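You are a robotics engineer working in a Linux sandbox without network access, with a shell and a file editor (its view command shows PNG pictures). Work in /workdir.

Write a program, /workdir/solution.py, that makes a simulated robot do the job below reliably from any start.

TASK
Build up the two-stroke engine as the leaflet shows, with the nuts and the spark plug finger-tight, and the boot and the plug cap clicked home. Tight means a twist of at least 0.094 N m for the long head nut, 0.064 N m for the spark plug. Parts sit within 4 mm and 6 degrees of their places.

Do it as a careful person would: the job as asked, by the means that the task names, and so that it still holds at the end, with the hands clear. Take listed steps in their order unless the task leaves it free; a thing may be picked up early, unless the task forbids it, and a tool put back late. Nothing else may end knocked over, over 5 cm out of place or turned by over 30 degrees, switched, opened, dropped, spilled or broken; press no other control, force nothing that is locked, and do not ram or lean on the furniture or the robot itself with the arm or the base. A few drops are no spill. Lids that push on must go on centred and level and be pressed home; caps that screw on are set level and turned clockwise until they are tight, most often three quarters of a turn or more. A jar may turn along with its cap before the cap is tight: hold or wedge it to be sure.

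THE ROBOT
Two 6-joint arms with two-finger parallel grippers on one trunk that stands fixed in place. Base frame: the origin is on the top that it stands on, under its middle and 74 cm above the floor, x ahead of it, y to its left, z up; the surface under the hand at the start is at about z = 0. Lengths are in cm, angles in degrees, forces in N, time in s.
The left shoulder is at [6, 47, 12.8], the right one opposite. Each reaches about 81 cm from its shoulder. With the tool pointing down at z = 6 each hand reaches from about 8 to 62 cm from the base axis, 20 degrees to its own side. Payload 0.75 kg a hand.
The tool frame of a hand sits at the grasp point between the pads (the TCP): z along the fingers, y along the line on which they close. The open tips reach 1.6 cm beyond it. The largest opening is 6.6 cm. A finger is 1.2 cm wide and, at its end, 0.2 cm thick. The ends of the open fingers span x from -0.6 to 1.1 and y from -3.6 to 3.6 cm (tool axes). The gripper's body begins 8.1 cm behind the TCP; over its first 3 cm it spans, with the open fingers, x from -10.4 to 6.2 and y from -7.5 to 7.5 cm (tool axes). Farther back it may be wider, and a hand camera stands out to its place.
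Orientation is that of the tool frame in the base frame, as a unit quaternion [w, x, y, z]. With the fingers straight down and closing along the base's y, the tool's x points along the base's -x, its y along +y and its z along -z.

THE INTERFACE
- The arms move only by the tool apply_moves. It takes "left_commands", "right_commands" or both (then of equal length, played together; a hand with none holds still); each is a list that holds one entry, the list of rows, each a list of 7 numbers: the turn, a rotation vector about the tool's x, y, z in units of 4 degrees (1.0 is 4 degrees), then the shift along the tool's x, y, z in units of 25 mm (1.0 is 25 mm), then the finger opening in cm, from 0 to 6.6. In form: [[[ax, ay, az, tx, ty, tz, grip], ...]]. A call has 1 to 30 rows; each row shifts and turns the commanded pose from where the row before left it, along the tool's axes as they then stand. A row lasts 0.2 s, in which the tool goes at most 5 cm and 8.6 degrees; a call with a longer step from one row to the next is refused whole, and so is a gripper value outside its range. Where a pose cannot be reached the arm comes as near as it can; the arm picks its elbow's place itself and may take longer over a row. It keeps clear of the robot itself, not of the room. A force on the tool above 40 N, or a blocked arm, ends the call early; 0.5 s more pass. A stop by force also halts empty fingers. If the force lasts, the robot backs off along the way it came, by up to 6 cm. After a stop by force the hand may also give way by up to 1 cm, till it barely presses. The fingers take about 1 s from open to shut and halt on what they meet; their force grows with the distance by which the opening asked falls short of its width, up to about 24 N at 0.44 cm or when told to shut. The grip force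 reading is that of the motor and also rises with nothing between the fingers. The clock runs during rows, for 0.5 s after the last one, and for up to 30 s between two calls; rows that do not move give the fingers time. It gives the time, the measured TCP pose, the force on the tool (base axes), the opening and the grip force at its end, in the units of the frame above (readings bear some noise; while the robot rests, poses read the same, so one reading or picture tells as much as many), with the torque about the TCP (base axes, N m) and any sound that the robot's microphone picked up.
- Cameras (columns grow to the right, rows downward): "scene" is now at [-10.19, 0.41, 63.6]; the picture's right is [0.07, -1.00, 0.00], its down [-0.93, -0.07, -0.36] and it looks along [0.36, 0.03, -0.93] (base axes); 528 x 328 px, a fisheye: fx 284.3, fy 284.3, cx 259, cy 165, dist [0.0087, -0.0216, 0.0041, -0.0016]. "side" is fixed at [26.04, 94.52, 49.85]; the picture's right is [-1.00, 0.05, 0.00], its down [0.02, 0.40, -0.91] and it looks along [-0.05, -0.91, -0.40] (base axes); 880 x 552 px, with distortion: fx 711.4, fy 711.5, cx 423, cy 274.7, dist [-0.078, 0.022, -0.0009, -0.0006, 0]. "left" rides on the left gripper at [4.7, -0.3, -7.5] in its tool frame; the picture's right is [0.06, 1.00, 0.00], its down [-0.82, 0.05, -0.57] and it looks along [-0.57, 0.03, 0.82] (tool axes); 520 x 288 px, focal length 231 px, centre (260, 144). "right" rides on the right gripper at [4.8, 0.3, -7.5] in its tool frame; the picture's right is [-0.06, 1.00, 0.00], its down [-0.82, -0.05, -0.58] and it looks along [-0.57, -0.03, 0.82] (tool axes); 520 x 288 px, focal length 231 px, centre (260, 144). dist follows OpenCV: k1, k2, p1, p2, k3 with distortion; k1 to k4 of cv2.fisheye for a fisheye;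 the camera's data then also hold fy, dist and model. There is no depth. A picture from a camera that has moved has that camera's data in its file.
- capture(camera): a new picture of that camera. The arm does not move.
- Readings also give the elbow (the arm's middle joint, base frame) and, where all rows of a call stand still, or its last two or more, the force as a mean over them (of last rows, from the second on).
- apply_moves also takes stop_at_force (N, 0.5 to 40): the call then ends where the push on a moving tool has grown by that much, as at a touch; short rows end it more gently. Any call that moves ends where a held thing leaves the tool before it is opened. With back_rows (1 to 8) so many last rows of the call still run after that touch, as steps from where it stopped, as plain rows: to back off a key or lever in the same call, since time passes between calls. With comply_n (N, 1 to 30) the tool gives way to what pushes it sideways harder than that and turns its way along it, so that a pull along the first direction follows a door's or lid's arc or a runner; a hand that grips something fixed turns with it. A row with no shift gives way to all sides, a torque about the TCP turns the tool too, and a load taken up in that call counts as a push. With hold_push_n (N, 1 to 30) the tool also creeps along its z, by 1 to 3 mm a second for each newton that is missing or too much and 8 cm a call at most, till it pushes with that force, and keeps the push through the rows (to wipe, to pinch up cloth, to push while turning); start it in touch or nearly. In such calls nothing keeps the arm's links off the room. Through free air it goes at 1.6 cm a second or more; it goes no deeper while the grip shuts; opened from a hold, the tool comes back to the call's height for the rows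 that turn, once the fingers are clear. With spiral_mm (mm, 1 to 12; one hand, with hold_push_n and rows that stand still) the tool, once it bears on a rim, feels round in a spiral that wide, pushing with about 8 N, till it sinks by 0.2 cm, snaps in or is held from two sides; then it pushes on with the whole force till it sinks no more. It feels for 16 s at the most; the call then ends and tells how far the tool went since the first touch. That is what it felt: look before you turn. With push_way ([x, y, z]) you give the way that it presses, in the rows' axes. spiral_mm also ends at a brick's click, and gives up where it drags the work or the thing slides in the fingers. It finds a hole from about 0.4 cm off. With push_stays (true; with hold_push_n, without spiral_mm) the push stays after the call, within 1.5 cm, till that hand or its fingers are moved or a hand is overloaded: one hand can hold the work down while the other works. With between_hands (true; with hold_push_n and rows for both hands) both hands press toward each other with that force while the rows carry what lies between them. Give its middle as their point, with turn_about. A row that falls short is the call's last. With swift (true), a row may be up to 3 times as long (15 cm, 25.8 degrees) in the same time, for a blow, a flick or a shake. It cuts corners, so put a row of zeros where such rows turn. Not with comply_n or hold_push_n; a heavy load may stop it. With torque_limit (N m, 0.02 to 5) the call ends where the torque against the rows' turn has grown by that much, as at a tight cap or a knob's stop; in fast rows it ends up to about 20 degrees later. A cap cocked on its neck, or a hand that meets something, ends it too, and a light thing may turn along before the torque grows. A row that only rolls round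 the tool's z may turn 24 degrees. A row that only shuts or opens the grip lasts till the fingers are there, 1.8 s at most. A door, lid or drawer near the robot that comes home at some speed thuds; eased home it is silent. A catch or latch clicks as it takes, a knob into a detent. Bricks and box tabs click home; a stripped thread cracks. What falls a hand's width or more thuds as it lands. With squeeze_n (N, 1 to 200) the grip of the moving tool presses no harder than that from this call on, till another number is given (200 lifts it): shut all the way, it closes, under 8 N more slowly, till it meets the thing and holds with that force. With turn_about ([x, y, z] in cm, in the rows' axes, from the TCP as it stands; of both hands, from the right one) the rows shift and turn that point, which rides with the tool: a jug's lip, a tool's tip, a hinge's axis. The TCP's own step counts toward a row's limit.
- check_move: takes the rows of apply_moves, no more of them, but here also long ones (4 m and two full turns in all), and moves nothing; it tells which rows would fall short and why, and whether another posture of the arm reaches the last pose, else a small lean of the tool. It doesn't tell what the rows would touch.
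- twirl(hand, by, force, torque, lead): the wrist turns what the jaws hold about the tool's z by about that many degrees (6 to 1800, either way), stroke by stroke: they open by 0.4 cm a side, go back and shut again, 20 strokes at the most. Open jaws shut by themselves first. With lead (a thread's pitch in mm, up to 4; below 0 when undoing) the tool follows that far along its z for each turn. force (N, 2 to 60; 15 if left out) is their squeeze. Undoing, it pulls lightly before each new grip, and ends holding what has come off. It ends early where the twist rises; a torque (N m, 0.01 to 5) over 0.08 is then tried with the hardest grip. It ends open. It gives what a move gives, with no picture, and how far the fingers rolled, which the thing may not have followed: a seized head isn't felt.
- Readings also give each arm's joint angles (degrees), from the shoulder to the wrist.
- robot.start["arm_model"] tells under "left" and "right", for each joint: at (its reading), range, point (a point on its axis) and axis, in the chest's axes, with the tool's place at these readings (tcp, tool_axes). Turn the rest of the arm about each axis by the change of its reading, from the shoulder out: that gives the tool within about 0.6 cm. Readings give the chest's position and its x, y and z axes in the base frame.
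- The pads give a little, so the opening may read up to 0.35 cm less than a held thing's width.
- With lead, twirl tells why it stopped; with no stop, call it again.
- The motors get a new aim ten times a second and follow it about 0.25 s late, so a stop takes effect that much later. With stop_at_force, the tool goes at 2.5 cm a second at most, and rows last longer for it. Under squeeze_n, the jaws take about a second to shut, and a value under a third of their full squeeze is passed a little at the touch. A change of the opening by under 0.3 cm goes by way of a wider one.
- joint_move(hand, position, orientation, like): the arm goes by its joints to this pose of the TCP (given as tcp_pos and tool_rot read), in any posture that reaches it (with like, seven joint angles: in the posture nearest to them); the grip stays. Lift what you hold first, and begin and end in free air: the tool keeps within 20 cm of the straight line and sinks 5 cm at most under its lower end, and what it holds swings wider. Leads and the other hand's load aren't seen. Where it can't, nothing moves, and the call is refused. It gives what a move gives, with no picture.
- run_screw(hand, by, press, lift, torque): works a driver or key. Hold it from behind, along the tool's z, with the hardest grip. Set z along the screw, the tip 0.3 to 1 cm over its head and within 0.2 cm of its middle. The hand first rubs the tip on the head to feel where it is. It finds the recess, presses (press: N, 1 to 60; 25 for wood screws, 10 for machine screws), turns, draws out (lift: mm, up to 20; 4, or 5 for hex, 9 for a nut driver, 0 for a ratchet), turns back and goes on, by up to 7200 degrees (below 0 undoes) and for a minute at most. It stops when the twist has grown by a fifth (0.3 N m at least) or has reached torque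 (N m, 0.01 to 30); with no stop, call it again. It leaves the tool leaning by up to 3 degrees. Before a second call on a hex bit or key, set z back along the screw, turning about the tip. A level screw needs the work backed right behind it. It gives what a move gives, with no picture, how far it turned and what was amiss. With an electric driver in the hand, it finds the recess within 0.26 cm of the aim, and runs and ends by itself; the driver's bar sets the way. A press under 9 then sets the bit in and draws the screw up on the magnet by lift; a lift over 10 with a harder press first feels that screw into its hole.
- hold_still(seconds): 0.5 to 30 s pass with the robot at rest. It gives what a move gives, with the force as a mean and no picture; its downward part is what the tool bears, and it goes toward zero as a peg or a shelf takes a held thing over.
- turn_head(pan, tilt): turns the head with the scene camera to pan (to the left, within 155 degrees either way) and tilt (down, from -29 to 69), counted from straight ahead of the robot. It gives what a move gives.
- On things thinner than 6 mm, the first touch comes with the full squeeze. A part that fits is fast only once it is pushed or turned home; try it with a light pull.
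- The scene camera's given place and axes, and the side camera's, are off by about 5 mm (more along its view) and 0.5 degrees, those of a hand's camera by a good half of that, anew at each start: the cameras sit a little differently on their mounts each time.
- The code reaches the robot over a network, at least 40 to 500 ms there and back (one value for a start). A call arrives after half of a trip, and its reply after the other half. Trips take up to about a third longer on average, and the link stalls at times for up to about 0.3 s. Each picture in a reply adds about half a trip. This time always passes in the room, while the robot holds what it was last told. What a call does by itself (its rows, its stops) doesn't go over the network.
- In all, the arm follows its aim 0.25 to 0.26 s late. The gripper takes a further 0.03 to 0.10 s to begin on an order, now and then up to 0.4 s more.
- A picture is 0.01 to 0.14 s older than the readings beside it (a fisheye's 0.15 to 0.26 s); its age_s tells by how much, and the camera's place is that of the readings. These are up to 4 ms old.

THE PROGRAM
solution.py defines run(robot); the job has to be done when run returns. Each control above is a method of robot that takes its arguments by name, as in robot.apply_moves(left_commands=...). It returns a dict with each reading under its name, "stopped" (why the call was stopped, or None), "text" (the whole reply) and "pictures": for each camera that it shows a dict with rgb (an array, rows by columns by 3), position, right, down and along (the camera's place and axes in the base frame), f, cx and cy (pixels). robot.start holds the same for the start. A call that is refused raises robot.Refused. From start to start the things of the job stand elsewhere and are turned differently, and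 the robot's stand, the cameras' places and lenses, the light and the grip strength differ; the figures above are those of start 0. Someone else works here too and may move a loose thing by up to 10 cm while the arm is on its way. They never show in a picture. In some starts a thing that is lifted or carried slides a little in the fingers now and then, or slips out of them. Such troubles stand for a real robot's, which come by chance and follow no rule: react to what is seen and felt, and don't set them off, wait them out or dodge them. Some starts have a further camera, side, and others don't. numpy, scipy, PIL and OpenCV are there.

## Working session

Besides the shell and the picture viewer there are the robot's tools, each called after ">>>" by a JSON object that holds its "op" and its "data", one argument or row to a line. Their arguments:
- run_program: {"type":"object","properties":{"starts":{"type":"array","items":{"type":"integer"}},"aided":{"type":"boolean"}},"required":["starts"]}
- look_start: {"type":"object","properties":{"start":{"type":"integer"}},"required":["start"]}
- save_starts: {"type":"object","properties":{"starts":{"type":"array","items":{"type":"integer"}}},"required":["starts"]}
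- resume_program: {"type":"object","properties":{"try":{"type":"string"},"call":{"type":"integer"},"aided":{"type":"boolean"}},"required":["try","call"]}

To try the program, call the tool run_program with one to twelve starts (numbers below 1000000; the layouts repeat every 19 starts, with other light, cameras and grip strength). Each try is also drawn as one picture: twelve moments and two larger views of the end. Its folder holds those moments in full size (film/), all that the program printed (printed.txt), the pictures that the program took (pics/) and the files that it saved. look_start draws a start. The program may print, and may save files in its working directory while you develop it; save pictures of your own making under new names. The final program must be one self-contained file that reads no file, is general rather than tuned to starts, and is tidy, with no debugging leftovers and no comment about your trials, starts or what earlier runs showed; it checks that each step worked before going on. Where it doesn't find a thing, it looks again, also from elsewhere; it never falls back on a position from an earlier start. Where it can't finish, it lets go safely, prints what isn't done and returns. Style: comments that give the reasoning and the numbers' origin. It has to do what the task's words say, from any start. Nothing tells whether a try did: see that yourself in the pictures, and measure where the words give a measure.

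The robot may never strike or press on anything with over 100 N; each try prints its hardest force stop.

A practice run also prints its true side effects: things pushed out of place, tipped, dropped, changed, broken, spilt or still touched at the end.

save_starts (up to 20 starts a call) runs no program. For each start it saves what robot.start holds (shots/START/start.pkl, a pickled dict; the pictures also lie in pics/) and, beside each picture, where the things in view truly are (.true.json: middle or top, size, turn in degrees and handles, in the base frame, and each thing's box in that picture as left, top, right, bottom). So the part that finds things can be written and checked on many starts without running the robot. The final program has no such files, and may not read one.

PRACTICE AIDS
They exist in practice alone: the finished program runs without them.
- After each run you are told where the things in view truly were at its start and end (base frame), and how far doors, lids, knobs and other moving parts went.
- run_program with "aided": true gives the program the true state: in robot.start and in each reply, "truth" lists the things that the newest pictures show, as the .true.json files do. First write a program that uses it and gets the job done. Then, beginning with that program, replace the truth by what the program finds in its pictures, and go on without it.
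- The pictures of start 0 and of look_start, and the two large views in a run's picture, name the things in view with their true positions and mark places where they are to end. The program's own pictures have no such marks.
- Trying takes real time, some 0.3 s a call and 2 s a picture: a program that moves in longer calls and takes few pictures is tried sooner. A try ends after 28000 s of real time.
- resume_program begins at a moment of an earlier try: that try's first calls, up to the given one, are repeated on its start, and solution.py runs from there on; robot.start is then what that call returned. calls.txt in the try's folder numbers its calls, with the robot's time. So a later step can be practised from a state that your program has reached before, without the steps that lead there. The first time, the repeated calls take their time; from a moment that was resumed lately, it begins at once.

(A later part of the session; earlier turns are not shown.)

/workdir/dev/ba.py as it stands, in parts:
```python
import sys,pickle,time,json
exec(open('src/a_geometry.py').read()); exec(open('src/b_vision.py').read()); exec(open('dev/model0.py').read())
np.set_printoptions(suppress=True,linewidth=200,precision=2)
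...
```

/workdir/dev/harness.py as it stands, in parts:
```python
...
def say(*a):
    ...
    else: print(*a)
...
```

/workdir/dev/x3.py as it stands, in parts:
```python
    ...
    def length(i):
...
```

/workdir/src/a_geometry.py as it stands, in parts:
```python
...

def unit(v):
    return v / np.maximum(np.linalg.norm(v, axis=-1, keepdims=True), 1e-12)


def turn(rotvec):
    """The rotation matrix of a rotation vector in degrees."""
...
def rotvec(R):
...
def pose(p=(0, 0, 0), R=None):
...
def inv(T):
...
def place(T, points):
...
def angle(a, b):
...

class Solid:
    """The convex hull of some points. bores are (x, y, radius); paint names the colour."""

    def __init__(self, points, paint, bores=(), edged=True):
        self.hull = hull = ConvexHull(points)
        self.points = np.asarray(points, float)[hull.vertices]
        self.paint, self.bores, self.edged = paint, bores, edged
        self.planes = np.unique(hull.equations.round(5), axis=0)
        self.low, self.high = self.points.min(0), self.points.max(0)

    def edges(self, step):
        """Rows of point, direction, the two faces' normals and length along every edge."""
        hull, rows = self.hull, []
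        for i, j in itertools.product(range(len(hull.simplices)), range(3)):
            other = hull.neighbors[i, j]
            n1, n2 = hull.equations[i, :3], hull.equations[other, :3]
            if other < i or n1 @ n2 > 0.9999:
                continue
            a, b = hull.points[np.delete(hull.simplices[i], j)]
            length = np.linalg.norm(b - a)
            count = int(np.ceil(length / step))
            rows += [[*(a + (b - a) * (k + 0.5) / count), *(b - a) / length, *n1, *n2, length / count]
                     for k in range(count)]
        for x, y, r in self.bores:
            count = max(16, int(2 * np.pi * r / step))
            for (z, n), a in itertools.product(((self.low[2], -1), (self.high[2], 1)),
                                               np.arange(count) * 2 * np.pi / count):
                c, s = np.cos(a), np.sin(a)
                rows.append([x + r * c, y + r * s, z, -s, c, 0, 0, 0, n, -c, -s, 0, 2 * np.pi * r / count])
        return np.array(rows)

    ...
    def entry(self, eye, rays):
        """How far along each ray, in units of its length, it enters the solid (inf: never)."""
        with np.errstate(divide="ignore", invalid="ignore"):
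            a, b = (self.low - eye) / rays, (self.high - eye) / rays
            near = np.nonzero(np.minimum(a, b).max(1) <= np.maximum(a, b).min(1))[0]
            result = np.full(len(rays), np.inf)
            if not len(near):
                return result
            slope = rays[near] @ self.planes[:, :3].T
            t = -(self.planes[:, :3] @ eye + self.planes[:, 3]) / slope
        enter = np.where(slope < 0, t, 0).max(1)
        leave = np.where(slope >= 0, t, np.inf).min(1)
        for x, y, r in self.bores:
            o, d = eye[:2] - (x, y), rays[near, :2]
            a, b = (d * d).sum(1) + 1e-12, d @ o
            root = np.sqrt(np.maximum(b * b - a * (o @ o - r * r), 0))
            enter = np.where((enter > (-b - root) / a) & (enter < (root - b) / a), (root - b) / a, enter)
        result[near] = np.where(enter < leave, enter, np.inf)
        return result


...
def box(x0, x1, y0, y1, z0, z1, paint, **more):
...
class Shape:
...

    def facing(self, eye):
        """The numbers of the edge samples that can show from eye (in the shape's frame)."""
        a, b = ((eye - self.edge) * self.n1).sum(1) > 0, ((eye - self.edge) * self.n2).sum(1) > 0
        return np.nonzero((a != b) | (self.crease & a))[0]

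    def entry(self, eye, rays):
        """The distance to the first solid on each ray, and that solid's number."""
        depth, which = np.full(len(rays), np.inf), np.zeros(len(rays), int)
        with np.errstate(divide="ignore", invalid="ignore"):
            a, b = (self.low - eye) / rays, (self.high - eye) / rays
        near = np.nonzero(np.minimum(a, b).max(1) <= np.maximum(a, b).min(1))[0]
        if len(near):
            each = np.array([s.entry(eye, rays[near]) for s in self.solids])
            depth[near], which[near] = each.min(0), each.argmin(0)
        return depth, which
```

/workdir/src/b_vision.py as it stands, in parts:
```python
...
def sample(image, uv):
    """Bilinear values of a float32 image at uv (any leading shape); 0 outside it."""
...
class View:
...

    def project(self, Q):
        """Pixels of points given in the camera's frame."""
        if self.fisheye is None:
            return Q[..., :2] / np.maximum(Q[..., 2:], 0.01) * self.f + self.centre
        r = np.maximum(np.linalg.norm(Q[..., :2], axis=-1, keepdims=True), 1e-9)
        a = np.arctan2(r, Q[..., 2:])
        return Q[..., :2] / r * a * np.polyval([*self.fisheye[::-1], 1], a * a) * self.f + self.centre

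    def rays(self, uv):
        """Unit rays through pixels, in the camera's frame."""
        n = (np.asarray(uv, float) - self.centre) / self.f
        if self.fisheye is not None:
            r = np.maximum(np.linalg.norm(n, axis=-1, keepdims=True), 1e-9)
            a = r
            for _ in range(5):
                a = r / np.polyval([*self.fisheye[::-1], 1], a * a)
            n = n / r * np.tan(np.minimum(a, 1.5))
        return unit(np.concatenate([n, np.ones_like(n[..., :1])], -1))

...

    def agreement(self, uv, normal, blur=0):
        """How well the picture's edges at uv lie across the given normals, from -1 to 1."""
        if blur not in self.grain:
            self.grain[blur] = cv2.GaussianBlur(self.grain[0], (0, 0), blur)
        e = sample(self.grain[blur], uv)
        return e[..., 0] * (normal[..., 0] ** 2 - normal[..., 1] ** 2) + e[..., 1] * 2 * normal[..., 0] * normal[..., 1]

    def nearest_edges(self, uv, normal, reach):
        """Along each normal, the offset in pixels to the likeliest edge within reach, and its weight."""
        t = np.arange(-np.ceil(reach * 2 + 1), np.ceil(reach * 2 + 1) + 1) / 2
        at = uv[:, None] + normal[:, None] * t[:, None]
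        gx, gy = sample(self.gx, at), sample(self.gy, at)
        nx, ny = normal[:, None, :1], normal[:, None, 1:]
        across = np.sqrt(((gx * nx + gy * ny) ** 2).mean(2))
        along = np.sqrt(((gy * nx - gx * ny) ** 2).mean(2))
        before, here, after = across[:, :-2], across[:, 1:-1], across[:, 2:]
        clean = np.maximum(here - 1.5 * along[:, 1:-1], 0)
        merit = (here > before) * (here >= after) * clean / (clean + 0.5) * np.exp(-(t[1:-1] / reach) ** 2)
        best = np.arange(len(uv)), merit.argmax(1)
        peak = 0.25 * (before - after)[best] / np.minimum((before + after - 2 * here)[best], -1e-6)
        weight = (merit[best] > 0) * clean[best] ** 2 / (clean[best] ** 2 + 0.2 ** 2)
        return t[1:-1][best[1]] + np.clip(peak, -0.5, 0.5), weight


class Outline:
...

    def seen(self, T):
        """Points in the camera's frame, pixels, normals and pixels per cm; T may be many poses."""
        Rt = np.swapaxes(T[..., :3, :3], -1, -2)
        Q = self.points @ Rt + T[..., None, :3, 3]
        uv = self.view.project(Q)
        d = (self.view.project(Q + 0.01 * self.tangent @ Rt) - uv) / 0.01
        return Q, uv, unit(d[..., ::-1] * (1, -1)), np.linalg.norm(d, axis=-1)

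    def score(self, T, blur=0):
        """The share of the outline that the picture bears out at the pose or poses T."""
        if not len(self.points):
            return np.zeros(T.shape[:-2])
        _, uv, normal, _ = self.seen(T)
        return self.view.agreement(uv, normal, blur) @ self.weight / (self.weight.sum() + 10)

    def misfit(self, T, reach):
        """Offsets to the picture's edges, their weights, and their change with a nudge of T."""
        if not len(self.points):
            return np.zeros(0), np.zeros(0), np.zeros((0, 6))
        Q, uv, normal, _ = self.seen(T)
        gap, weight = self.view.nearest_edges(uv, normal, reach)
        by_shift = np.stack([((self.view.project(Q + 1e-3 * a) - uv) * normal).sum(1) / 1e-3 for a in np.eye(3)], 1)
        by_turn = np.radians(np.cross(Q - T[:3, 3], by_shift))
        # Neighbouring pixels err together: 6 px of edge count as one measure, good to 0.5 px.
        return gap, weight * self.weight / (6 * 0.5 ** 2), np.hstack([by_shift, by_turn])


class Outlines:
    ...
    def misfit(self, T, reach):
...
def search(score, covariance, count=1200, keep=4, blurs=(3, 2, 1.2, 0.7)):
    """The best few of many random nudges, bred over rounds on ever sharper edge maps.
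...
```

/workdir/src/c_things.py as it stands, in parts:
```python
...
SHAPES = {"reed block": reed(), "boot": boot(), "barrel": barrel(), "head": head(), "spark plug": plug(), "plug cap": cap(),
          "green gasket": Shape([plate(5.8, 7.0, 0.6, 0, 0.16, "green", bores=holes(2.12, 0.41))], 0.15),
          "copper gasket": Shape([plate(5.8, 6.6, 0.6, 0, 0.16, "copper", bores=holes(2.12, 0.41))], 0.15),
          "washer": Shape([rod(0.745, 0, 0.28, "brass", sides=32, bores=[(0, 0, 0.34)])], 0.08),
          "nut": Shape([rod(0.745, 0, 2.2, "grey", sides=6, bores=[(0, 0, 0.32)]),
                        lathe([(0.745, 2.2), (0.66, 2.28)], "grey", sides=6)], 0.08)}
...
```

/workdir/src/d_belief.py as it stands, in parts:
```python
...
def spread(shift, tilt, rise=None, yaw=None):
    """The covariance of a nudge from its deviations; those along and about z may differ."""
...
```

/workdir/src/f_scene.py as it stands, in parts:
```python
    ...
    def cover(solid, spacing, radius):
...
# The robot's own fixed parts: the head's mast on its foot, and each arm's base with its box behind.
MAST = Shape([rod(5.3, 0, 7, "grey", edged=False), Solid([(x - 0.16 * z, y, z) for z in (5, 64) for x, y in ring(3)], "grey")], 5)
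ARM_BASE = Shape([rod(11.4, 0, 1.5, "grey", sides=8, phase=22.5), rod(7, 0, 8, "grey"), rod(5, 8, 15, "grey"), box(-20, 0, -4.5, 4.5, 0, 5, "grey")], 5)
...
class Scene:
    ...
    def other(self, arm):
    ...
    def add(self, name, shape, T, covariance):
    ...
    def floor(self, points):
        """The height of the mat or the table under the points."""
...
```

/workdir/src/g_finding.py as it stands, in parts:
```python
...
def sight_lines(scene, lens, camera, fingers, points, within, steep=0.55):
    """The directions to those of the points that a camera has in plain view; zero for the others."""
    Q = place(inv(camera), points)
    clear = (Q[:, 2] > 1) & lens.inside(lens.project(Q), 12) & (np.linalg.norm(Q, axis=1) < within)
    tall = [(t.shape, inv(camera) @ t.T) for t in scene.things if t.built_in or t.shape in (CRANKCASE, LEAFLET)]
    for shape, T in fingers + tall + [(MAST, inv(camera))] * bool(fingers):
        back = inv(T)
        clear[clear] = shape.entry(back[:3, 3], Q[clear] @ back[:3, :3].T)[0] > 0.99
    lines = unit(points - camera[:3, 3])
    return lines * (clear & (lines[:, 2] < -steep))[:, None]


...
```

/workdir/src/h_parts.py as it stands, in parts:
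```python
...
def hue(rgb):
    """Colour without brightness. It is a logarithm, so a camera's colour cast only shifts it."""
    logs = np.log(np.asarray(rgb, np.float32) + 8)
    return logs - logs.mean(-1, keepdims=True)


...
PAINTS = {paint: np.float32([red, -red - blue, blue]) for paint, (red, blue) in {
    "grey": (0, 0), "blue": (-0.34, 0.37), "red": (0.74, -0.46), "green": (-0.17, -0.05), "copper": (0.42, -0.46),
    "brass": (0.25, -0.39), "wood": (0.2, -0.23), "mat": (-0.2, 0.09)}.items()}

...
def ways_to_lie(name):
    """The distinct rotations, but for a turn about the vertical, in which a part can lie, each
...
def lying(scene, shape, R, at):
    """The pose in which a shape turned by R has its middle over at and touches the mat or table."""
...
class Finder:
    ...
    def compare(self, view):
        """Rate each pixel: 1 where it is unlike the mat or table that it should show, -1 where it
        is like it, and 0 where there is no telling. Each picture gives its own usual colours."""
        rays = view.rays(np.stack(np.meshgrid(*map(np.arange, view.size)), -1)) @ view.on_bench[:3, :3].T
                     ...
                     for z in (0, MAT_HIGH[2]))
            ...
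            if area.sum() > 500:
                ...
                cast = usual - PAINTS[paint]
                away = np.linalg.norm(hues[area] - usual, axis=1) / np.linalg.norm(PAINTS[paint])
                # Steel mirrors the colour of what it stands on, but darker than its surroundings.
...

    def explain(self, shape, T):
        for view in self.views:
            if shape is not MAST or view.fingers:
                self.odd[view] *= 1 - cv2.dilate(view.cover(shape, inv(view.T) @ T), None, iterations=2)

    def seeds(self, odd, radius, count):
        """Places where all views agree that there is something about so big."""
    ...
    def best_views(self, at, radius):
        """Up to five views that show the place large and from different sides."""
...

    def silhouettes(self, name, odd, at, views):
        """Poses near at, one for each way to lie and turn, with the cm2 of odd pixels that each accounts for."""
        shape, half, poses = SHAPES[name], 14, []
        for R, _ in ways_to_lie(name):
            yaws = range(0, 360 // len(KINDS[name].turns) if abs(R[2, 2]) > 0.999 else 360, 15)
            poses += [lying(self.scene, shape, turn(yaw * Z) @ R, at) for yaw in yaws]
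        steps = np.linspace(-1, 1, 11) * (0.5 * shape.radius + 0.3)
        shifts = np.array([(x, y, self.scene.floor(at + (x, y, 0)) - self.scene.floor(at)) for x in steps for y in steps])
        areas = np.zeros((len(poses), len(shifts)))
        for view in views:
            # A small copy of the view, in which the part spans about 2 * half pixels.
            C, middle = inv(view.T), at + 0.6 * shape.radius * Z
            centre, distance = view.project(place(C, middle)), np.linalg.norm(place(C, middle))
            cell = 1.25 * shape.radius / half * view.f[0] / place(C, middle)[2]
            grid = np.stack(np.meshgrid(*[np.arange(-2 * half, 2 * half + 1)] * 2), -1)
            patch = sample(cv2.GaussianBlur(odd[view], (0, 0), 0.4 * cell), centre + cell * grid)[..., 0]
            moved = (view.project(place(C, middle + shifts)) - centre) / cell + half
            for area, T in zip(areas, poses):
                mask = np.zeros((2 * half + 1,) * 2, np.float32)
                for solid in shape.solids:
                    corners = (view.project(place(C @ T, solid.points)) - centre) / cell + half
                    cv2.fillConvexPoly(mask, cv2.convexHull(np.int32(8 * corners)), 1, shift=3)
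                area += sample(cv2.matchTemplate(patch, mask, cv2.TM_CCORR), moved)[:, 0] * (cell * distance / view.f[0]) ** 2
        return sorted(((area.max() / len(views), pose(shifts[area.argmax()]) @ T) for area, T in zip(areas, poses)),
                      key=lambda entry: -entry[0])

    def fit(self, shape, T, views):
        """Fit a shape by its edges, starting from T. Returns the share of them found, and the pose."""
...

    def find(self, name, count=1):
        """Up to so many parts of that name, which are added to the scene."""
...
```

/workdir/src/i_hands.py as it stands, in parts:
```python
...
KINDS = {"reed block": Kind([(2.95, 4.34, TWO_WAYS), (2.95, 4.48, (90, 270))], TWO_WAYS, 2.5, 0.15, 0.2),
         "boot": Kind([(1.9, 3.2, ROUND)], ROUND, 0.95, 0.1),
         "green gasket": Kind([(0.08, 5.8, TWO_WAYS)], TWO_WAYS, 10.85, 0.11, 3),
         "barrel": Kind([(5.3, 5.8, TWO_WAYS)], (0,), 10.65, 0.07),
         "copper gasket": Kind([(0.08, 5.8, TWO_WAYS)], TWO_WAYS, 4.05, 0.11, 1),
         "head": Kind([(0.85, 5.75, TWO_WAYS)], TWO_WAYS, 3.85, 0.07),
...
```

View /workdir/dev/v.png

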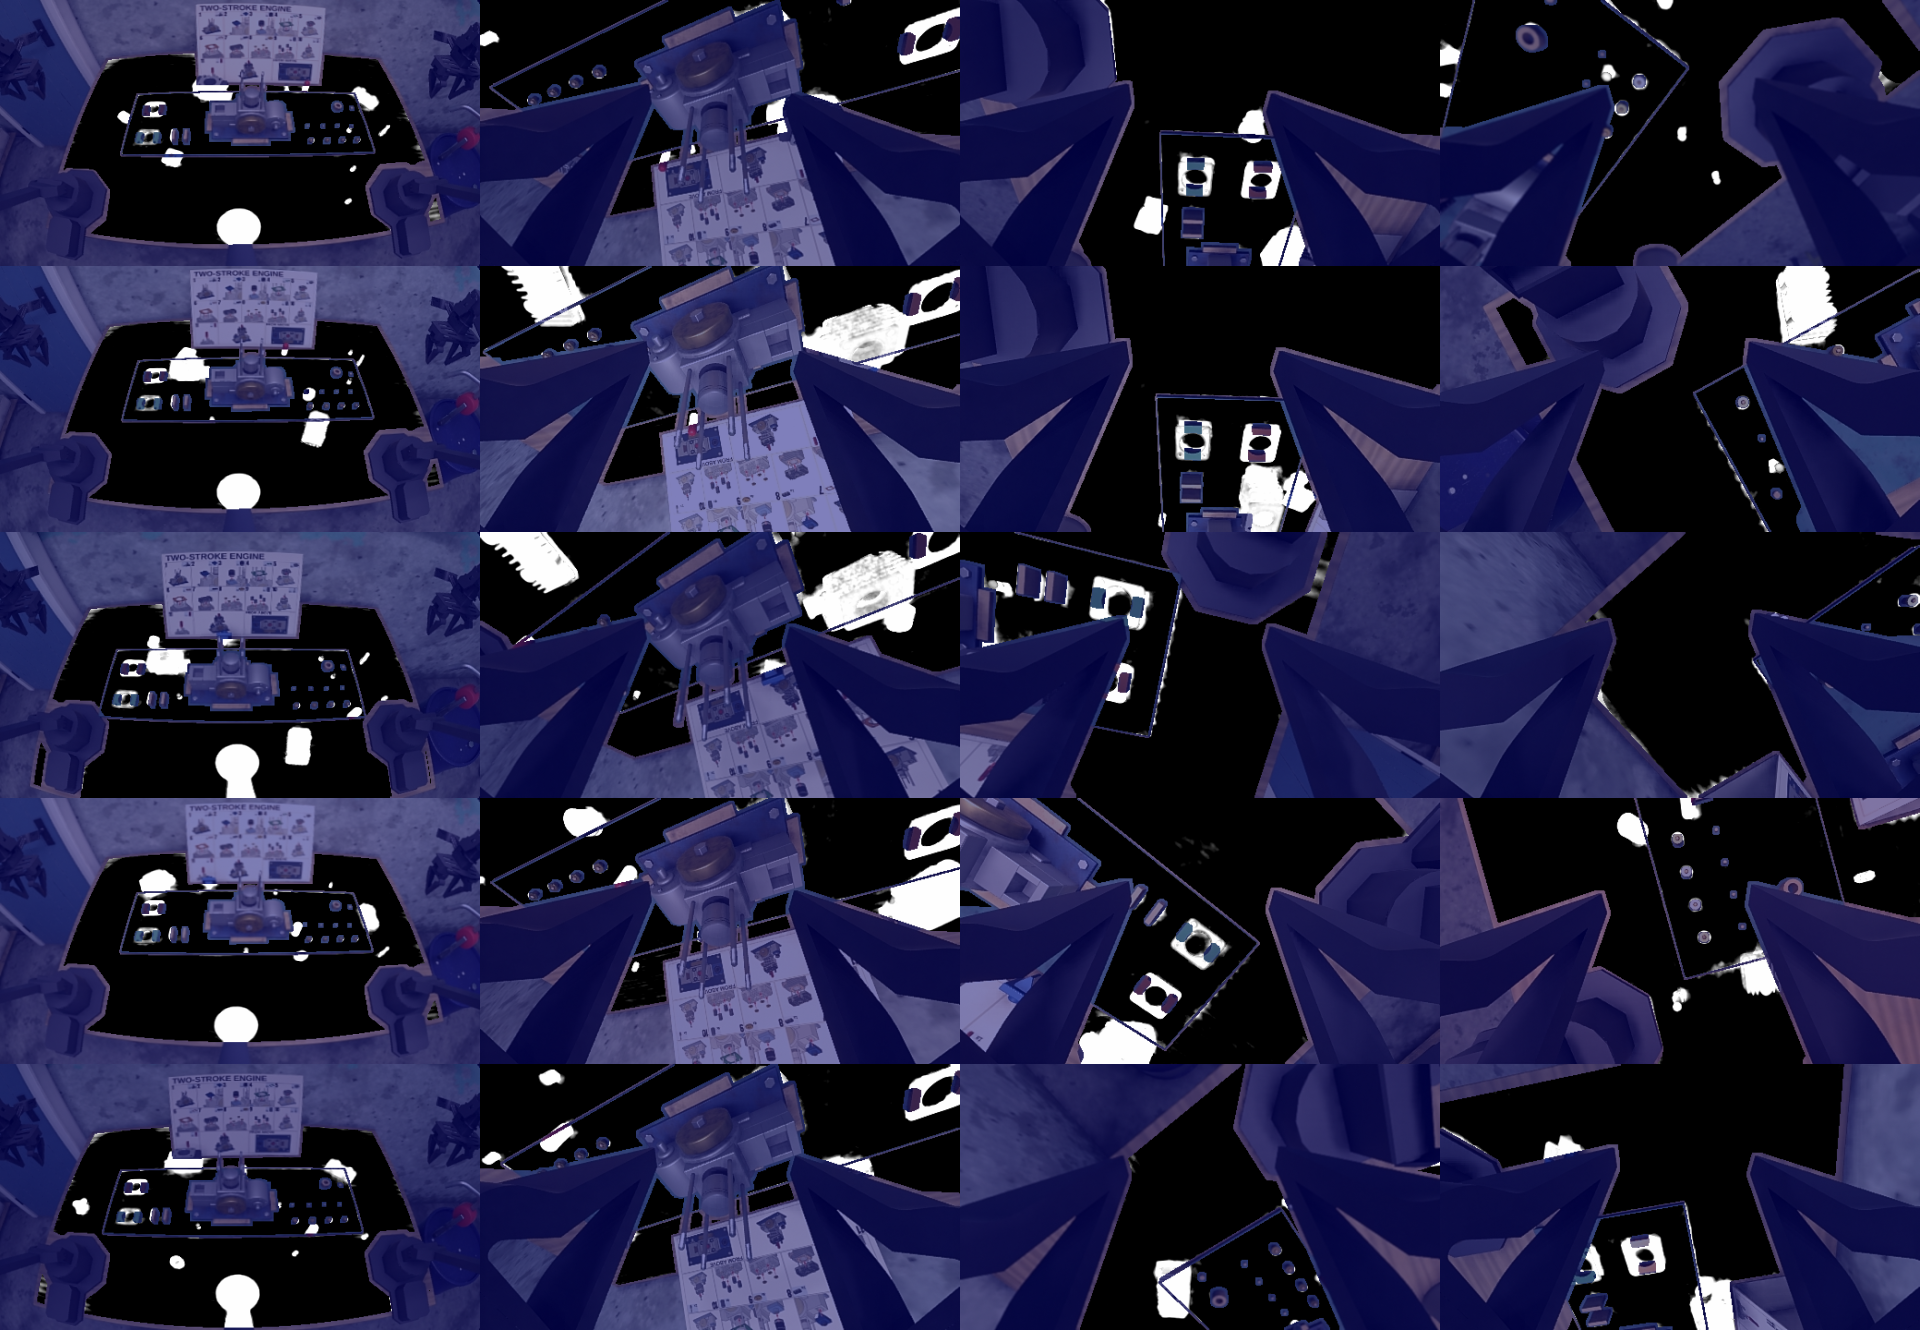

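```bash
cd /workdir; python - <<'EOF'
s=open('src/h_parts.py').read()
s=s.replace('"mat": (-0.2, 0.09)','"mat": (-0.16, 0.07)')
s=s.replace('''            if shape is not MAST or view.fingers:
                self.odd[view] *= 1 - cv2.dilate(view.cover(shape, inv(view.T) @ T), None, iterations=2)''','''            self.odd[view] *= 1 - cv2.dilate(view.cover(shape, inv(view.T) @ T), None, iterations=2)''')
open('src/h_parts.py','w').write(s)
s=open('src/f_scene.py').read()
s=s.replace("for z in (5, 64)","for z in (5, 50)")
open('src/f_scene.py','w').write(s)
s=open('src/g_finding.py').read()
s=s.replace("[(MAST, inv(camera))] * bool(fingers)","[(MAST, inv(camera))]")
open('src/g_finding.py','w').write(s)
EOF
python -m cProfile -s cumtime dev/tf.py 22 2>&1 | head -120 | cut -c1-170
```

```text
start 22 prep 3.5 bench err [ 0.05 -0.34 -0.02]
  seed barrel [48.4   7.6   1.38] 5 [74.81  1.   74.46  0.   73.85  1.   73.08 -1.  ]
      [ 0.51  1.    0.18  0.63  0.34 -1.    0.08 -0.3   0.09 -0.28]
  seed barrel [ 45.2  -45.6    0.48] 4 [17.03  0.   16.93  0.   15.72  0.   15.5  -1.  ]
      [ 0.03  0.58  0.01 -0.32  0.02  0.21  0.09 -0.97  0.08  0.98]
  seed barrel [37.6  36.    0.48] 5 [-39.47   0.   -39.63   1.   -40.4    0.   -40.59   0.  ]
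  seed barrel [ 29.2  -46.8    0.48] 5 [-39.74   0.   -39.89   0.   -40.13   0.   -40.89   0.  ]
   barrel s=0.51 d=0.15 tilt 1/0 yaw -108/-108 at [46.89  7.75  4.31] 10.4s
  seed head [ 45.2  -45.6    0.48] 5 [39.26  1.   39.14  1.   39.01 -1.   38.92 -1.  ]
      [ 0.23  0.99  0.08 -0.98  0.23  0.98 -0.   -0.92  0.04  0.97]
  seed head [37.6  36.    0.48] 5 [-17.21   1.   -17.5   -1.   -17.95   1.   -18.79   1.  ]
  seed head [ 29.2  -46.8    0.48] 5 [-39.58   1.   -39.71   1.   -40.13  -1.   -40.77  -1.  ]
  seed head [20.8  16.    0.48] 5 [-27.15   1.   -27.77  -1.   -27.84   1.   -28.1   -1.  ]
   head s=0.23 d=0.46 tilt 8/6 yaw 46/-137 at [ 45.71 -44.84   1.61] 5.5s
  seed reed block [20.8  17.6   0.48] 5 [16.3   1.   16.21  1.   16.    1.   15.97  1.  ]
      [ 0.59  1.    0.57  1.    0.15 -0.86  0.57  1.    0.2  -0.34]
   reed block s=0.59 d=0.22 tilt 1/0 yaw -20/160 at [20.58 17.47  2.22] 4.4s
  seed plug cap [ 49.6  -24.     0.48] 5 [ 5.41  1.    5.33 -1.    3.2   0.    3.18  0.  ]
      [ 0.65  1.    0.49 -1.  ]
   plug cap s=0.65 d=0.14 tilt 1/0 yaw -94/30 at [ 49.78 -23.1    2.64] 2.9s
  seed boot [37.6  36.    0.48] 5 [11.45 -1.   11.44 -0.04 11.39  1.   11.35 -0.04]
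      [ 0.34 -0.99  0.22 -0.27  0.53  0.97  0.31  0.28  0.29  0.  ]
  seed boot [ 29.2  -46.4    0.48] 5 [-2.48 -1.   -2.49  1.   -2.95 -0.04 -3.15 -0.04]
  seed boot [ 50.   -17.2    0.48] 5 [-0.94 -0.04 -0.97 -0.04 -0.99 -0.04 -1.03 -1.  ]
  seed boot [ 16.4  -32.8    0.48] 5 [-8.79 -0.04 -9.02 -0.04 -9.04 -0.04 -9.06 -0.04]
   boot s=0.53 d=0.28 tilt 14/19 yaw -90/140 at [36.91 36.16  1.83] 4.1s
  seed spark plug [ 29.2  -46.4    0.48] 5 [7.64 1.   7.47 1.   7.47 1.   7.43 1.  ]
      [ 0.28  1.    0.27  1.   -0.09 -1.   -0.07 -1.  ]
  seed spark plug [ 50.   -17.2    0.48] 5 [ 2.07 -0.09  2.06 -0.09  1.73 -0.09  1.67 -0.09]
      [ 0.11  0.03  0.06 -0.02  0.08 -0.3   0.05 -0.32  0.09  0.94]
  seed spark plug [ 16.4  -32.8    0.48] 5 [-2.59  1.   -2.59  1.   -2.66  1.   -2.67  1.  ]
  seed spark plug [  6.4  -29.2    0.48] 5 [-2.37  1.   -2.46  1.   -2.54  1.   -2.68  1.  ]
   spark plug s=0.28 d=0.08 tilt 0/0 yaw -50/-162 at [ 29.72 -46.21   3.38] 6.7s
  seed nut [ 16.4  -32.8    0.48] 5 [3.23 1.   3.23 1.   3.2  1.   3.18 1.  ]
      [ 0.39  1.    0.35  1.    0.27 -1.    0.28 -1.    0.1  -0.  ]
  seed nut [  6.4  -29.2    0.48] 5 [ 2.7  -1.    2.68  1.    2.68 -1.    2.67  1.  ]
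      [ 0.29 -1.    0.37  1.    0.34  1.    0.27 -1.  ]
  seed nut [ 30.8  -34.4    1.38] 5 [1.75 1.   1.74 1.   1.73 1.   1.71 1.  ]
      [ 0.26  1.    0.27  1.    0.19 -1.    0.2  -1.    0.06 -0.  ]
  seed nut [ 50.   -17.2    0.48] 5 [3.57 0.   3.53 0.   3.42 0.   3.41 0.  ]
      [ 0.24 -0.06  0.29  0.05  0.24  0.06  0.21 -0.05  0.23  0.08]
  seed nut [50.    3.6   0.48] 5 [ 0.48 -1.    0.48  1.    0.48 -1.    0.48  1.  ]
      [ 0.02 -1.    0.19  1.    0.16  1.    0.06 -1.   -0.   -0.01]
  seed nut [20.8  20.4   0.48] 5 [0.95 0.   0.95 0.   0.92 0.   0.91 0.  ]
      [ 0.13 -0.01  0.11 -0.    0.13 -0.06  0.01 -0.05  0.11 -0.  ]
  seed nut [44.4   4.    1.38] 5 [0.56 0.   0.55 0.   0.55 0.   0.54 0.  ]
      [ 0.27 -0.15  0.17  0.01  0.15  0.18  0.11  0.12  0.16 -0.17]
   nut s=0.39 d=0.14 tilt 0/0 yaw -58/-120 at [ 16.92 -32.6    1.16] 12.6s
   nut s=0.37 d=0.07 tilt 1/0 yaw -74/-124 at [  6.47 -29.11   1.13] 12.6s
   nut s=0.29 d=0.19 tilt 87/90 yaw 3/89 at [ 50.4  -16.76   0.56] 12.6s
   BAD nut s=0.27 d=20.73 tilt 99/90 yaw -121/89 at [44.74  3.23  2.01] 12.6s
    time 50.1
         4197387 function calls (4177769 primitive calls) in 53.049 seconds

   Ordered by: cumulative time

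   ncalls  tottime  percall  cumtime  percall filename:lineno(function)
    392/1    0.029    0.000   53.051   53.051 {built-in method builtins.exec}
        1    0.004    0.004   53.051   53.051 tf.py:1(<module>)
        7    2.193    0.313   46.591    6.656 h_parts.py:156(find)
       70    0.022    0.000   23.916    0.342 h_parts.py:137(fit)
      350    0.130    0.000   13.167    0.038 b_vision.py:158(score)
       70    0.069    0.001   13.102    0.187 b_vision.py:194(search)
      210    0.002    0.000   12.997    0.062 h_parts.py:151(<lambda>)
     1725    0.073    0.000   12.962    0.008 b_vision.py:129(score)
     3591    3.705    0.001   11.617    0.003 b_vision.py:121(seen)
   134519   10.519    0.000   10.519    0.000 {method 'reduce' of 'numpy.ufunc' objects}
    69297    1.967    0.000    9.957    0.000 _linalg.py:2623(norm)
       25    1.455    0.058    9.309    0.372 h_parts.py:111(silhouettes)
    64481    6.404    0.000    7.124    0.000 b_vision.py:38(project)
      140    0.030    0.000    4.993    0.036 b_vision.py:151(__init__)
      690    0.352    0.001    4.930    0.007 b_vision.py:99(__init__)
      207    0.924    0.004    4.581    0.022 a_geometry.py:110(skin)
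     6803    0.598    0.000    3.985    0.001 a_geometry.py:211(entry)
        7    0.618    0.088    3.746    0.535 h_parts.py:83(seeds)
     6466    3.548    0.001    3.548    0.001 {matchTemplate}
        1    0.006    0.006    3.329    3.329 h_parts.py:40(__init__)
       56    0.007    0.000    2.967    0.053 __init__.py:1(<module>)
    17431    1.376    0.000    2.818    0.000 a_geometry.py:121(entry)
      140    0.113    0.001    2.616    0.019 b_vision.py:167(refine)
       11    0.004    0.000    2.492    0.227 a_geometry.py:187(skin)
       22    0.065    0.003    2.481    0.113 h_parts.py:79(explain)
    15040    0.781    0.000    2.418    0.000 a_geometry.py:22(unit)
      280    0.037    0.000    2.409    0.009 b_vision.py:161(misfit)
    11178    0.204    0.000    2.368    0.000 b_vision.py:7(sample)
      454    0.069    0.000    2.360    0.005 b_vision.py:60(cover)
        1    0.001    0.001    2.232    2.232 <string>:1(<module>)
       19    0.539    0.028    2.155    0.113 h_parts.py:57(compare)
     1660    0.020    0.000    2.154    0.001 b_vision.py:162(<genexpr>)
     1380    0.162    0.000    2.134    0.002 b_vision.py:136(misfit)
     1613    0.612    0.000    1.685    0.001 b_vision.py:71(agreement)
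    68028    1.629    0.000    1.674    0.000 a_geometry.py:47(place)
21818/17266    0.039    0.000    1.670    0.000 {built-in method builtins.any}
      127    0.210    0.002    1.623    0.013 h_parts.py:143(<genexpr>)
    11178    1.326    0.000    1.326    0.000 {remap}
    32148    0.199    0.000    1.275    0.000 a_geometry.py:116(<genexpr>)
     1288    0.564    0.000    1.178    0.001 b_vision.py:78(nearest_edges)
    10866    0.223    0.000    1.075    0.000 _function_base_impl.py:5134(meshgrid)
        1    0.000    0.000    1.055    1.055 c_things.py:1(<module>)
    470/6    0.006    0.000    1.029    0.172 <frozen importlib._bootstrap>:1349(_find_and_load)
    469/6    0.004    0.000    1.029    0.171 <frozen importlib._bootstrap>:1304(_find_and_load_unlocked)
    449/7    0.004    0.000    1.027    0.147 <frozen importlib._bootstrap>:911(_load_unlocked)
    364/7    0.002    0.000    1.026    0.147 <frozen importlib._bootstrap_external>:1017(exec_module)
  1104/13    0.005    0.000    1.024    0.079 <frozen importlib._bootstrap>:480(_call_with_frames_removed)
        1    0.000    0.000    1.015    1.015 a_geometry.py:1(<module>)
       18    0.013    0.001    0.960    0.053 a_geometry.py:174(__init__)
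      124    0.734    0.006    0.939    0.008 a_geometry.py:89(edges)
       25    0.028    0.001    0.820    0.033 h_parts.py:99(best_views)
   454/46    0.001    0.000    0.797    0.017 {built-in method builtins.__import__}
      472    0.013    0.000    0.771    0.002 _arraysetops_impl.py:145(unique)
    21457    0.533    0.000    0.763    0.000 function_base.py:26(linspace)
     3173    0.010    0.000    0.741    0.000 {method 'mean' of 'numpy.ndarray' objects}
      218    0.018    0.000    0.740    0.003 a_geometry.py:74(thinned)
     3249    0.090    0.000    0.736    0.000 _methods.py:117(_mean)
    33143    0.051    0.000    0.727    0.000 {method 'max' of 'numpy.ndarray' objects}
    10866    0.095    0.000    0.725    0.000 _stride_tricks_impl.py:481(broadcast_arrays)
    35321    0.052    0.000    0.713    0.000 {method 'min' of 'numpy.ndarray' objects}
      472    0.058    0.000    0.696    0.001 _arraysetops_impl.py:348(_unique1d)
    33270    0.025    0.000    0.678    0.000 _methods.py:41(_amax)
    11368    0.665    0.000    0.665    0.000 {method 'argsort' of 'numpy.ndarray' objects}
```

```bash
cd /workdir; python - <<'EOF'
s=open('src/a_geometry.py').read()
s=s.replace('''def unit(v):
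    return v / np.maximum(np.linalg.norm(v, axis=-1, keepdims=True), 1e-12)
''','''def length(v):
    return np.sqrt(np.einsum("...i,...i", v, v))


def unit(v):
    return v / np.maximum(length(v), 1e-12)[..., None]
''')
s=s.replace('''            length = np.linalg.norm(b - a)
            count = int(np.ceil(length / step))
            rows += [[*(a + (b - a) * (k + 0.5) / count), *(b - a) / length, *n1, *n2, length / count]
                     for k in range(count)]''','''            count = int(np.ceil(length(b - a) / step))
            rows += [[*(a + (b - a) * (k + 0.5) / count), *unit(b - a), *n1, *n2, length(b - a) / count] for k in range(count)]''')
s=s.replace('''        with np.errstate(divide="ignore", invalid="ignore"):
            a, b = (self.low - eye) / rays, (self.high - eye) / rays
            near = np.nonzero(np.minimum(a, b).max(1) <= np.maximum(a, b).min(1))[0]
            result = np.full(len(rays), np.inf)
            if not len(near):
                return result
            slope''','''        near, result = through_box(self.low, self.high, eye, rays), np.full(len(rays), np.inf)
        if not len(near):
            return result
        with np.errstate(divide="ignore", invalid="ignore"):
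            slope''')
s=s.replace('''        """The distance to the first solid on each ray, and that solid's number."""
        depth, which = np.full(len(rays), np.inf), np.zeros(len(rays), int)
        with np.errstate(divide="ignore", invalid="ignore"):
            a, b = (self.low - eye) / rays, (self.high - eye) / rays
        near = np.nonzero(np.minimum(a, b).max(1) <= np.maximum(a, b).min(1))[0]
''','''        """The distance to the first solid on each ray, and that solid's number."""
        depth, which = np.full(len(rays), np.inf), np.zeros(len(rays), int)
        near = through_box(self.low, self.high, eye, rays)
''')
s=s.replace('''class Solid:
''','''def through_box(low, high, eye, rays):
    """The numbers of the rays whose lines pass through a box."""
    inverse_rays = 1 / (np.ascontiguousarray(rays.T) + 1e-12)
    a, b = (low - eye)[:, None] * inverse_rays, (high - eye)[:, None] * inverse_rays
    return np.nonzero(np.minimum(a, b).max(0) <= np.maximum(a, b).min(0))[0]


class Solid:
''')
open('src/a_geometry.py','w').write(s)
s=open('src/b_vision.py').read()
a=s.index('    def project(self, Q):'); b=s.index('    def rays(self, uv):')
s=s[:a]+'''    def pixels(self, x, y, z):
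        if self.fisheye is None:
            scale = 1 / np.maximum(z, 0.01)
        else:
            r = np.hypot(x, y) + 1e-9
            a = np.arctan2(r, z)
            scale = a * np.polyval([*self.fisheye[::-1], 1], a * a) / r
        return [c * scale * float(f) + float(centre) for c, f, centre in zip((x, y), self.f, self.centre)]

    def project(self, Q):
        """Pixels of points given in the camera's frame."""
        return np.stack(self.pixels(Q[..., 0], Q[..., 1], Q[..., 2]), -1)

'''+s[b:]
a=s.index('    def agreement(self'); b=s.index('    def nearest_edges')
s=s[:a]+'''    def agreement(self, u, v, du, dv, blur=0):
        """How well the picture's edges at u, v run in the directions du, dv, from -1 to 1."""
        if blur not in self.grain:
            self.grain[blur] = cv2.GaussianBlur(self.grain[0], (0, 0), blur)
        e = cv2.remap(self.grain[blur], u.astype(np.float32), v.astype(np.float32), cv2.INTER_LINEAR)
        return (e[..., 0] * (dv * dv - du * du) - e[..., 1] * 2 * du * dv) / (du * du + dv * dv + 1e-9)

'''+s[b:]
a=s.index('    def seen(self, T):'); b=s.index('    def misfit(self, T, reach):\n        """Offsets')
s=s[:a]+'''    def seen(self, T):
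        """Points in the camera's frame, pixels, normals and pixels per cm."""
        Q = place(T, self.points)
        uv = self.view.project(Q)
        d = (self.view.project(Q + 0.01 * self.tangent @ T[:3, :3].T) - uv) / 0.01
        return Q, uv, unit(d[:, ::-1] * (1, -1)), length(d)

    def score(self, T, blur=0):
        """The share of the outline that the picture bears out at the pose or poses T."""
        if not len(self.points):
            return np.zeros(T.shape[:-2])
        rows = np.float32(T.reshape(-1, 4, 4).transpose(1, 0, 2)[:3])
        (u, v), (u1, v1) = (self.view.pixels(*(rows @ np.float32(np.vstack([p.T, np.ones(len(p))]))))
                            for p in (self.points, self.points + 0.05 * self.tangent))
        shares = self.view.agreement(u, v, u1 - u, v1 - v, blur) @ self.weight / (self.weight.sum() + 10)
        return shares.reshape(T.shape[:-2])

'''+s[b:]
open('src/b_vision.py','w').write(s)
import re,glob
for f in glob.glob('src/*.py'):
    s=open(f).read(); out='';i=0
    while True:
        j=s.find('np.linalg.norm(',i)
        if j<0: break
        k=j+15; d=1
        while d: d+={'(':1,')':-1}.get(s[k],0); k+=1
        arg=s[j+15:k-1]; m=re.search(r', axis=(-1|1|2)$',arg)
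        out+=s[i:j]+(s[j:k] if 'keepdims' in arg else 'length('+(arg[:m.start()] if m else arg)+')'); i=k
    open(f,'w').write(out+s[i:])

s=open('src/h_parts.py').read()
a=s.index('    def silhouettes(self'); b=s.index('    def fit(self')
s=s[:a]+'''    def silhouettes(self, name, odd, at, views):
        """Poses near at, for each way to lie and each turn, with the cm2 of odd pixels that each
        accounts for, less those of the usual ones that it would hide. The best come first."""
        shape, half, poses = SHAPES[name], 14, []
        for R, _ in ways_to_lie(name):
            yaws = range(0, 360 // len(KINDS[name].turns) if abs(R[2, 2]) > 0.999 else 360, 15)
            poses += [lying(self.scene, shape, turn(yaw * Z) @ R, at) for yaw in yaws]
        steps = np.linspace(-1, 1, 13) * (0.5 * shape.radius + 0.5)
        shifts = np.array([(x, y, self.scene.floor(at + (x, y, 0)) - self.scene.floor(at)) for x in steps for y in steps])
        areas, grid = 0, np.stack(np.meshgrid(*[np.arange(-half, half + 1)] * 2), -1).reshape(-1, 2)
        for view in views:
            # The silhouettes are drawn small, in cells of so many pixels.
            C, middle = inv(view.T), at + 0.6 * shape.radius * Z
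            centre, Q = view.project(place(C, middle)), place(C, middle)
            cell = 1.25 * shape.radius / half * view.f[0] / Q[2]
            masks = np.zeros((len(poses), 2 * half + 1, 2 * half + 1), np.float32)
            for solid in shape.solids:
                corners = (view.project(np.array([place(C @ T, solid.points) for T in poses])) - centre) / cell + half
                for mask, points in zip(masks, np.int32(8 * corners)):
                    cv2.fillConvexPoly(mask, cv2.convexHull(points), 1, shift=3)
            windows = sample(cv2.GaussianBlur(odd[view], (0, 0), 0.4 * cell), view.project(place(C, middle + shifts))[:, None] + cell * grid)
            areas = areas + masks.reshape(len(poses), -1) @ windows[..., 0].T * (cell * length(Q) / view.f[0]) ** 2 / len(views)
        return sorted(((area.max(), pose(shifts[area.argmax()]) @ T) for area, T in zip(areas, poses)), key=lambda entry: -entry[0])

'''+s[b:]
a=s.index('    def find(self')
s=s[:a]+'''    def painted(self, view, paint):
        """The view's ratings, with the odd pixels of another paint counting against."""
        odd = self.odd[view].copy()
        gaps = {other: length(self.hue[view][odd > 0] - PAINTS[other]) for other in PAINTS}
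        own = np.min([gaps[like] for like in ((paint, "wood", "mat") if paint == "grey" else (paint,))], 0)
        odd[odd > 0] *= np.where(own < np.min(list(gaps.values()), 0) + 0.1, 1, -0.3)
        return odd

    def best_pose(self, name, poses, views):
        """Fit the best two turns of each way to lie. Returns the best fit's merit and pose."""
        tried = []
        for area, T in poses:
            alike = [other for _, _, other in tried if angle(T[2, :3], other[2, :3]) < 10]
            if area > 0.7 * poses[0][0] and len(alike) < 2 + (name == "barrel") and len(tried) < 9 and all(
                    min(length(rotvec(other[:3, :3] @ turn(yaw * Z) @ T[:3, :3].T)) for yaw in KINDS[name].turns) > 35
                    and (T[2, 2] ** 2 > 0.5 or angle(T[:3, 2], other[:3, 2]) > 35) for other in alike):
                score, fit = self.fit(SHAPES[name], T, views)
                # Parts are seldom upside down, and some look nearly the same that way.
                tried.append((score + 0.2 * (area / poses[0][0] - 1) + 0.05 * min(fit[2, 2], 0), fit, T))
        say('     ',np.array([(a,T[2,2]) for a,T,_ in tried]).ravel())
        return max(tried, key=lambda entry: entry[0])[:2]

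    def find(self, name, count=1):
        """Up to so many parts of that name, which are added to the scene."""
        shape, candidates, found = SHAPES[name], [], []
        odd = {view: self.painted(view, shape.solids[0].paint) for view in self.views}
        usual = ConvexHull(shape.points).area / 4    # a convex body's mean silhouette
        for at in self.seeds(odd, shape.radius, count + 3):
            views = self.best_views(at, shape.radius)
            if len(views) > 1:
                candidates.append((self.silhouettes(name, odd, at, views), views))
        for poses, views in sorted(candidates, key=lambda entry: -entry[0][0][0]):
            fill = min(poses[0][0] / usual, 1)
            say('  seed',name,poses[0][1][:3,3],len(views),round(fill,2))
            if fill > 0.15 and sum(merit > 0.3 + 0.3 * fill for merit, _ in found) < count:
                score, T = self.best_pose(name, poses, views)
                found += [(score + 0.3 * fill, T)] * (score > 0.1)
        things = []
        for merit, T in sorted(found, key=lambda entry: -entry[0]):
            # Two things cannot be in one place.
            rest = [t for t in self.scene.things if t is not self.scene.bench]
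            if merit > 0.3 and len(things) < count and not any(t.shape.holds(place(inv(t.T) @ T, shape.middle)) for t in rest):
                things.append(self.scene.add(name, shape, T, spread(0.2, 3, 0.2, 4))); things[-1].score=merit
                self.explain(shape, T)
        return things
'''
open('src/h_parts.py','w').write(s)
s=open('src/a_geometry.py').read()
s=s.replace('''    def facing(self, eye):''','''    def holds(self, point):
        return any((s.planes[:, :3] @ point + s.planes[:, 3]).max() < 0.3 for s in self.solids)

    def facing(self, eye):''')
open('src/a_geometry.py','w').write(s)
EOF
(python dev/tf.py 19,20,22,25,26,28 q > /tmp/a.txt 2>&1 &  python dev/tf.py 29,30,32,34,35,36 q > /tmp/b.txt 2>&1; wait); cat /tmp/a.txt /tmp/b.txt
```

```text
start 19 prep 2.1 bench err [ 0.2  -0.13 -0.02]
Traceback (most recent call last):
  File "/workdir/dev/tf.py", line 12, in <module>
    t1=time.time(); got=F.find(k,c)
                        ~~~~~~^^^^^
  File "src/h_parts.py", line 190, in find
    found += [(score + 0.3 * fill, T)] * (score > 0.1)
             ~~~~~~~~~~~~~~~~~~~~~~~~~~^~~~~~~~~~~~~~~
TypeError: can't multiply sequence by non-int of type 'numpy.bool'
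start 29 prep 2.7 bench err [ 0.28  0.26 -0.02]
Traceback (most recent call last):
  File "/workdir/dev/tf.py", line 12, in <module>
    t1=time.time(); got=F.find(k,c)
                        ~~~~~~^^^^^
  File "src/h_parts.py", line 190, in find
    found += [(score + 0.3 * fill, T)] * (score > 0.1)
             ~~~~~~~~~~~~~~~~~~~~~~~~~~^~~~~~~~~~~~~~~
TypeError: can't multiply sequence by non-int of type 'numpy.bool'
```

```bash
cd /workdir; python - <<'EOF'
s=open('src/h_parts.py').read()
s=s.replace('''                found += [(score + 0.3 * fill, T)] * (score > 0.1)
''','''                if score > 0.1:
                    found.append((score + 0.3 * fill, T))
''')
open('src/h_parts.py','w').write(s)
EOF
(python dev/tf.py 19,20,22,25,26,28 q > /tmp/a.txt 2>&1 &  python dev/tf.py 29,30,32,34,35,36 q > /tmp/b.txt 2>&1; wait); cat /tmp/a.txt /tmp/b.txt
```

```text
start 19 prep 2.5 bench err [ 0.2  -0.13 -0.02]
   barr 0.75/0.11 head 0.75/0.10 reed 0.88/0.07 plug 0.79/0.07 boot 0.93/0.09 spar 0.63/0.03 nut 0.55/0.12 nut 0.54/0.17 nut 0.53/0.10 nut 0.49/0.26 time 18.2
start 20 prep 2.1 bench err [ 0.14  0.03 -0.02]
   barr 0.69/0.04 head 0.63/0.04 reed 0.53/0.14 plug 0.88/0.06 boot 1.04/0.12 spar 0.51/0.09 nut 0.67/0.22 nut 0.54/0.02 nut 0.52/0.07 nut 0.40/0.04 time 14.7
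start 22 prep 1.4 bench err [ 0.05 -0.34 -0.02]
   barr 0.84/0.10 head 0.47/0.34 reed 0.89/0.02 plug 0.85/0.13 boot 0.81/0.28 spar 0.57/0.08 nut 0.65/0.11 nut 0.64/0.19 nut 0.63/0.07 nut 0.43/0.08 time 10.4
start 25 prep 1.3 bench err [-0.26 -0.   -0.02]
   barr 0.68/0.04 head 0.72/0.14 reed 0.59/0.13 plug 0.93/0.21 boot 0.99/0.07 spar 0.46/0.09 nut 0.56/0.08 nut 0.54/0.23 nut 0.49/0.05 nut 0.45/0.24 time 11.9
start 26 prep 1.4 bench err [-0.38  0.27 -0.02]
   BAD spark plug s=0.49 d=0.40 tilt 83/72 yaw -2/108 at [ 46.54 -10.3    1.75] 1.4s
   barr 0.69/0.12 head 0.81/0.11 reed 0.95/0.09 plug 1.00/0.08 boot 0.99/0.03 nut 0.60/0.05 nut 0.55/0.11 nut 0.55/0.05 nut 0.53/0.05 time 13.7
start 28 prep 2.2 bench err [-0.13 -0.24 -0.02]
   MISSING spark plug 1
   BAD nut s=0.49 d=0.05 tilt 180/0 yaw -88/0 at [ 52.29 -41.35   1.18] 2.0s
   barr 0.76/0.02 head 0.78/0.13 reed 0.71/0.02 plug 0.81/0.11 boot 0.89/0.09 nut 0.60/0.19 nut 0.56/0.11 nut 0.40/0.11 time 14.2
start 29 prep 2.0 bench err [ 0.28  0.26 -0.02]
   barr 0.71/0.32 head 0.72/0.10 reed 0.78/0.18 plug 0.87/0.07 boot 0.96/0.06 spar 0.46/0.06 nut 0.62/0.07 nut 0.47/0.10 nut 0.42/0.05 nut 0.41/0.07 time 17.3
start 30 prep 1.5 bench err [ 0.31 -0.34 -0.02]
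   barr 0.85/0.03 head 0.84/0.07 reed 0.79/0.18 plug 0.98/0.15 boot 0.89/0.04 spar 0.59/0.04 nut 0.68/0.02 nut 0.66/0.10 nut 0.62/0.09 nut 0.53/0.10 time 10.7
start 32 prep 1.4 bench err [ 0.36 -0.22 -0.02]
   barr 0.74/0.07 head 0.63/0.11 reed 0.92/0.02 plug 0.87/0.05 boot 1.06/0.08 spar 0.53/0.13 nut 0.74/0.10 nut 0.71/0.11 nut 0.67/0.11 nut 0.60/0.17 time 10.0
start 34 prep 2.0 bench err [ 0.21 -0.18 -0.02]
   BAD nut s=0.47 d=0.13 tilt 179/0 yaw -73/107 at [44.75 -7.64  1.99] 2.9s
   BAD nut s=0.38 d=52.22 tilt 93/0 yaw -32/7 at [19.63 38.74  0.35] 2.9s
   barr 0.72/0.05 head 0.59/0.12 reed 0.64/0.12 plug 0.84/0.09 boot 0.93/0.09 spar 0.50/0.20 nut 0.56/0.18 nut 0.38/0.10 time 13.8
start 35 prep 1.7 bench err [-0.18 -0.15 -0.02]
   BAD nut s=0.62 d=44.06 tilt 1/0 yaw -58/41 at [20.01 15.71  2.06] 3.7s
   barr 0.82/0.03 head 0.72/0.13 reed 0.56/0.09 plug 0.84/0.13 boot 0.88/0.08 spar 0.37/0.10 nut 0.61/0.08 nut 0.53/0.06 nut 0.37/0.05 time 15.4
start 36 prep 1.6 bench err [ 0.41  0.25 -0.02]
   barr 0.74/0.11 head 0.57/0.14 reed 0.43/0.27 plug 0.89/0.04 boot 1.03/0.03 spar 0.38/0.14 nut 0.69/0.06 nut 0.68/0.06 nut 0.62/0.09 nut 0.55/0.10 time 11.6
```

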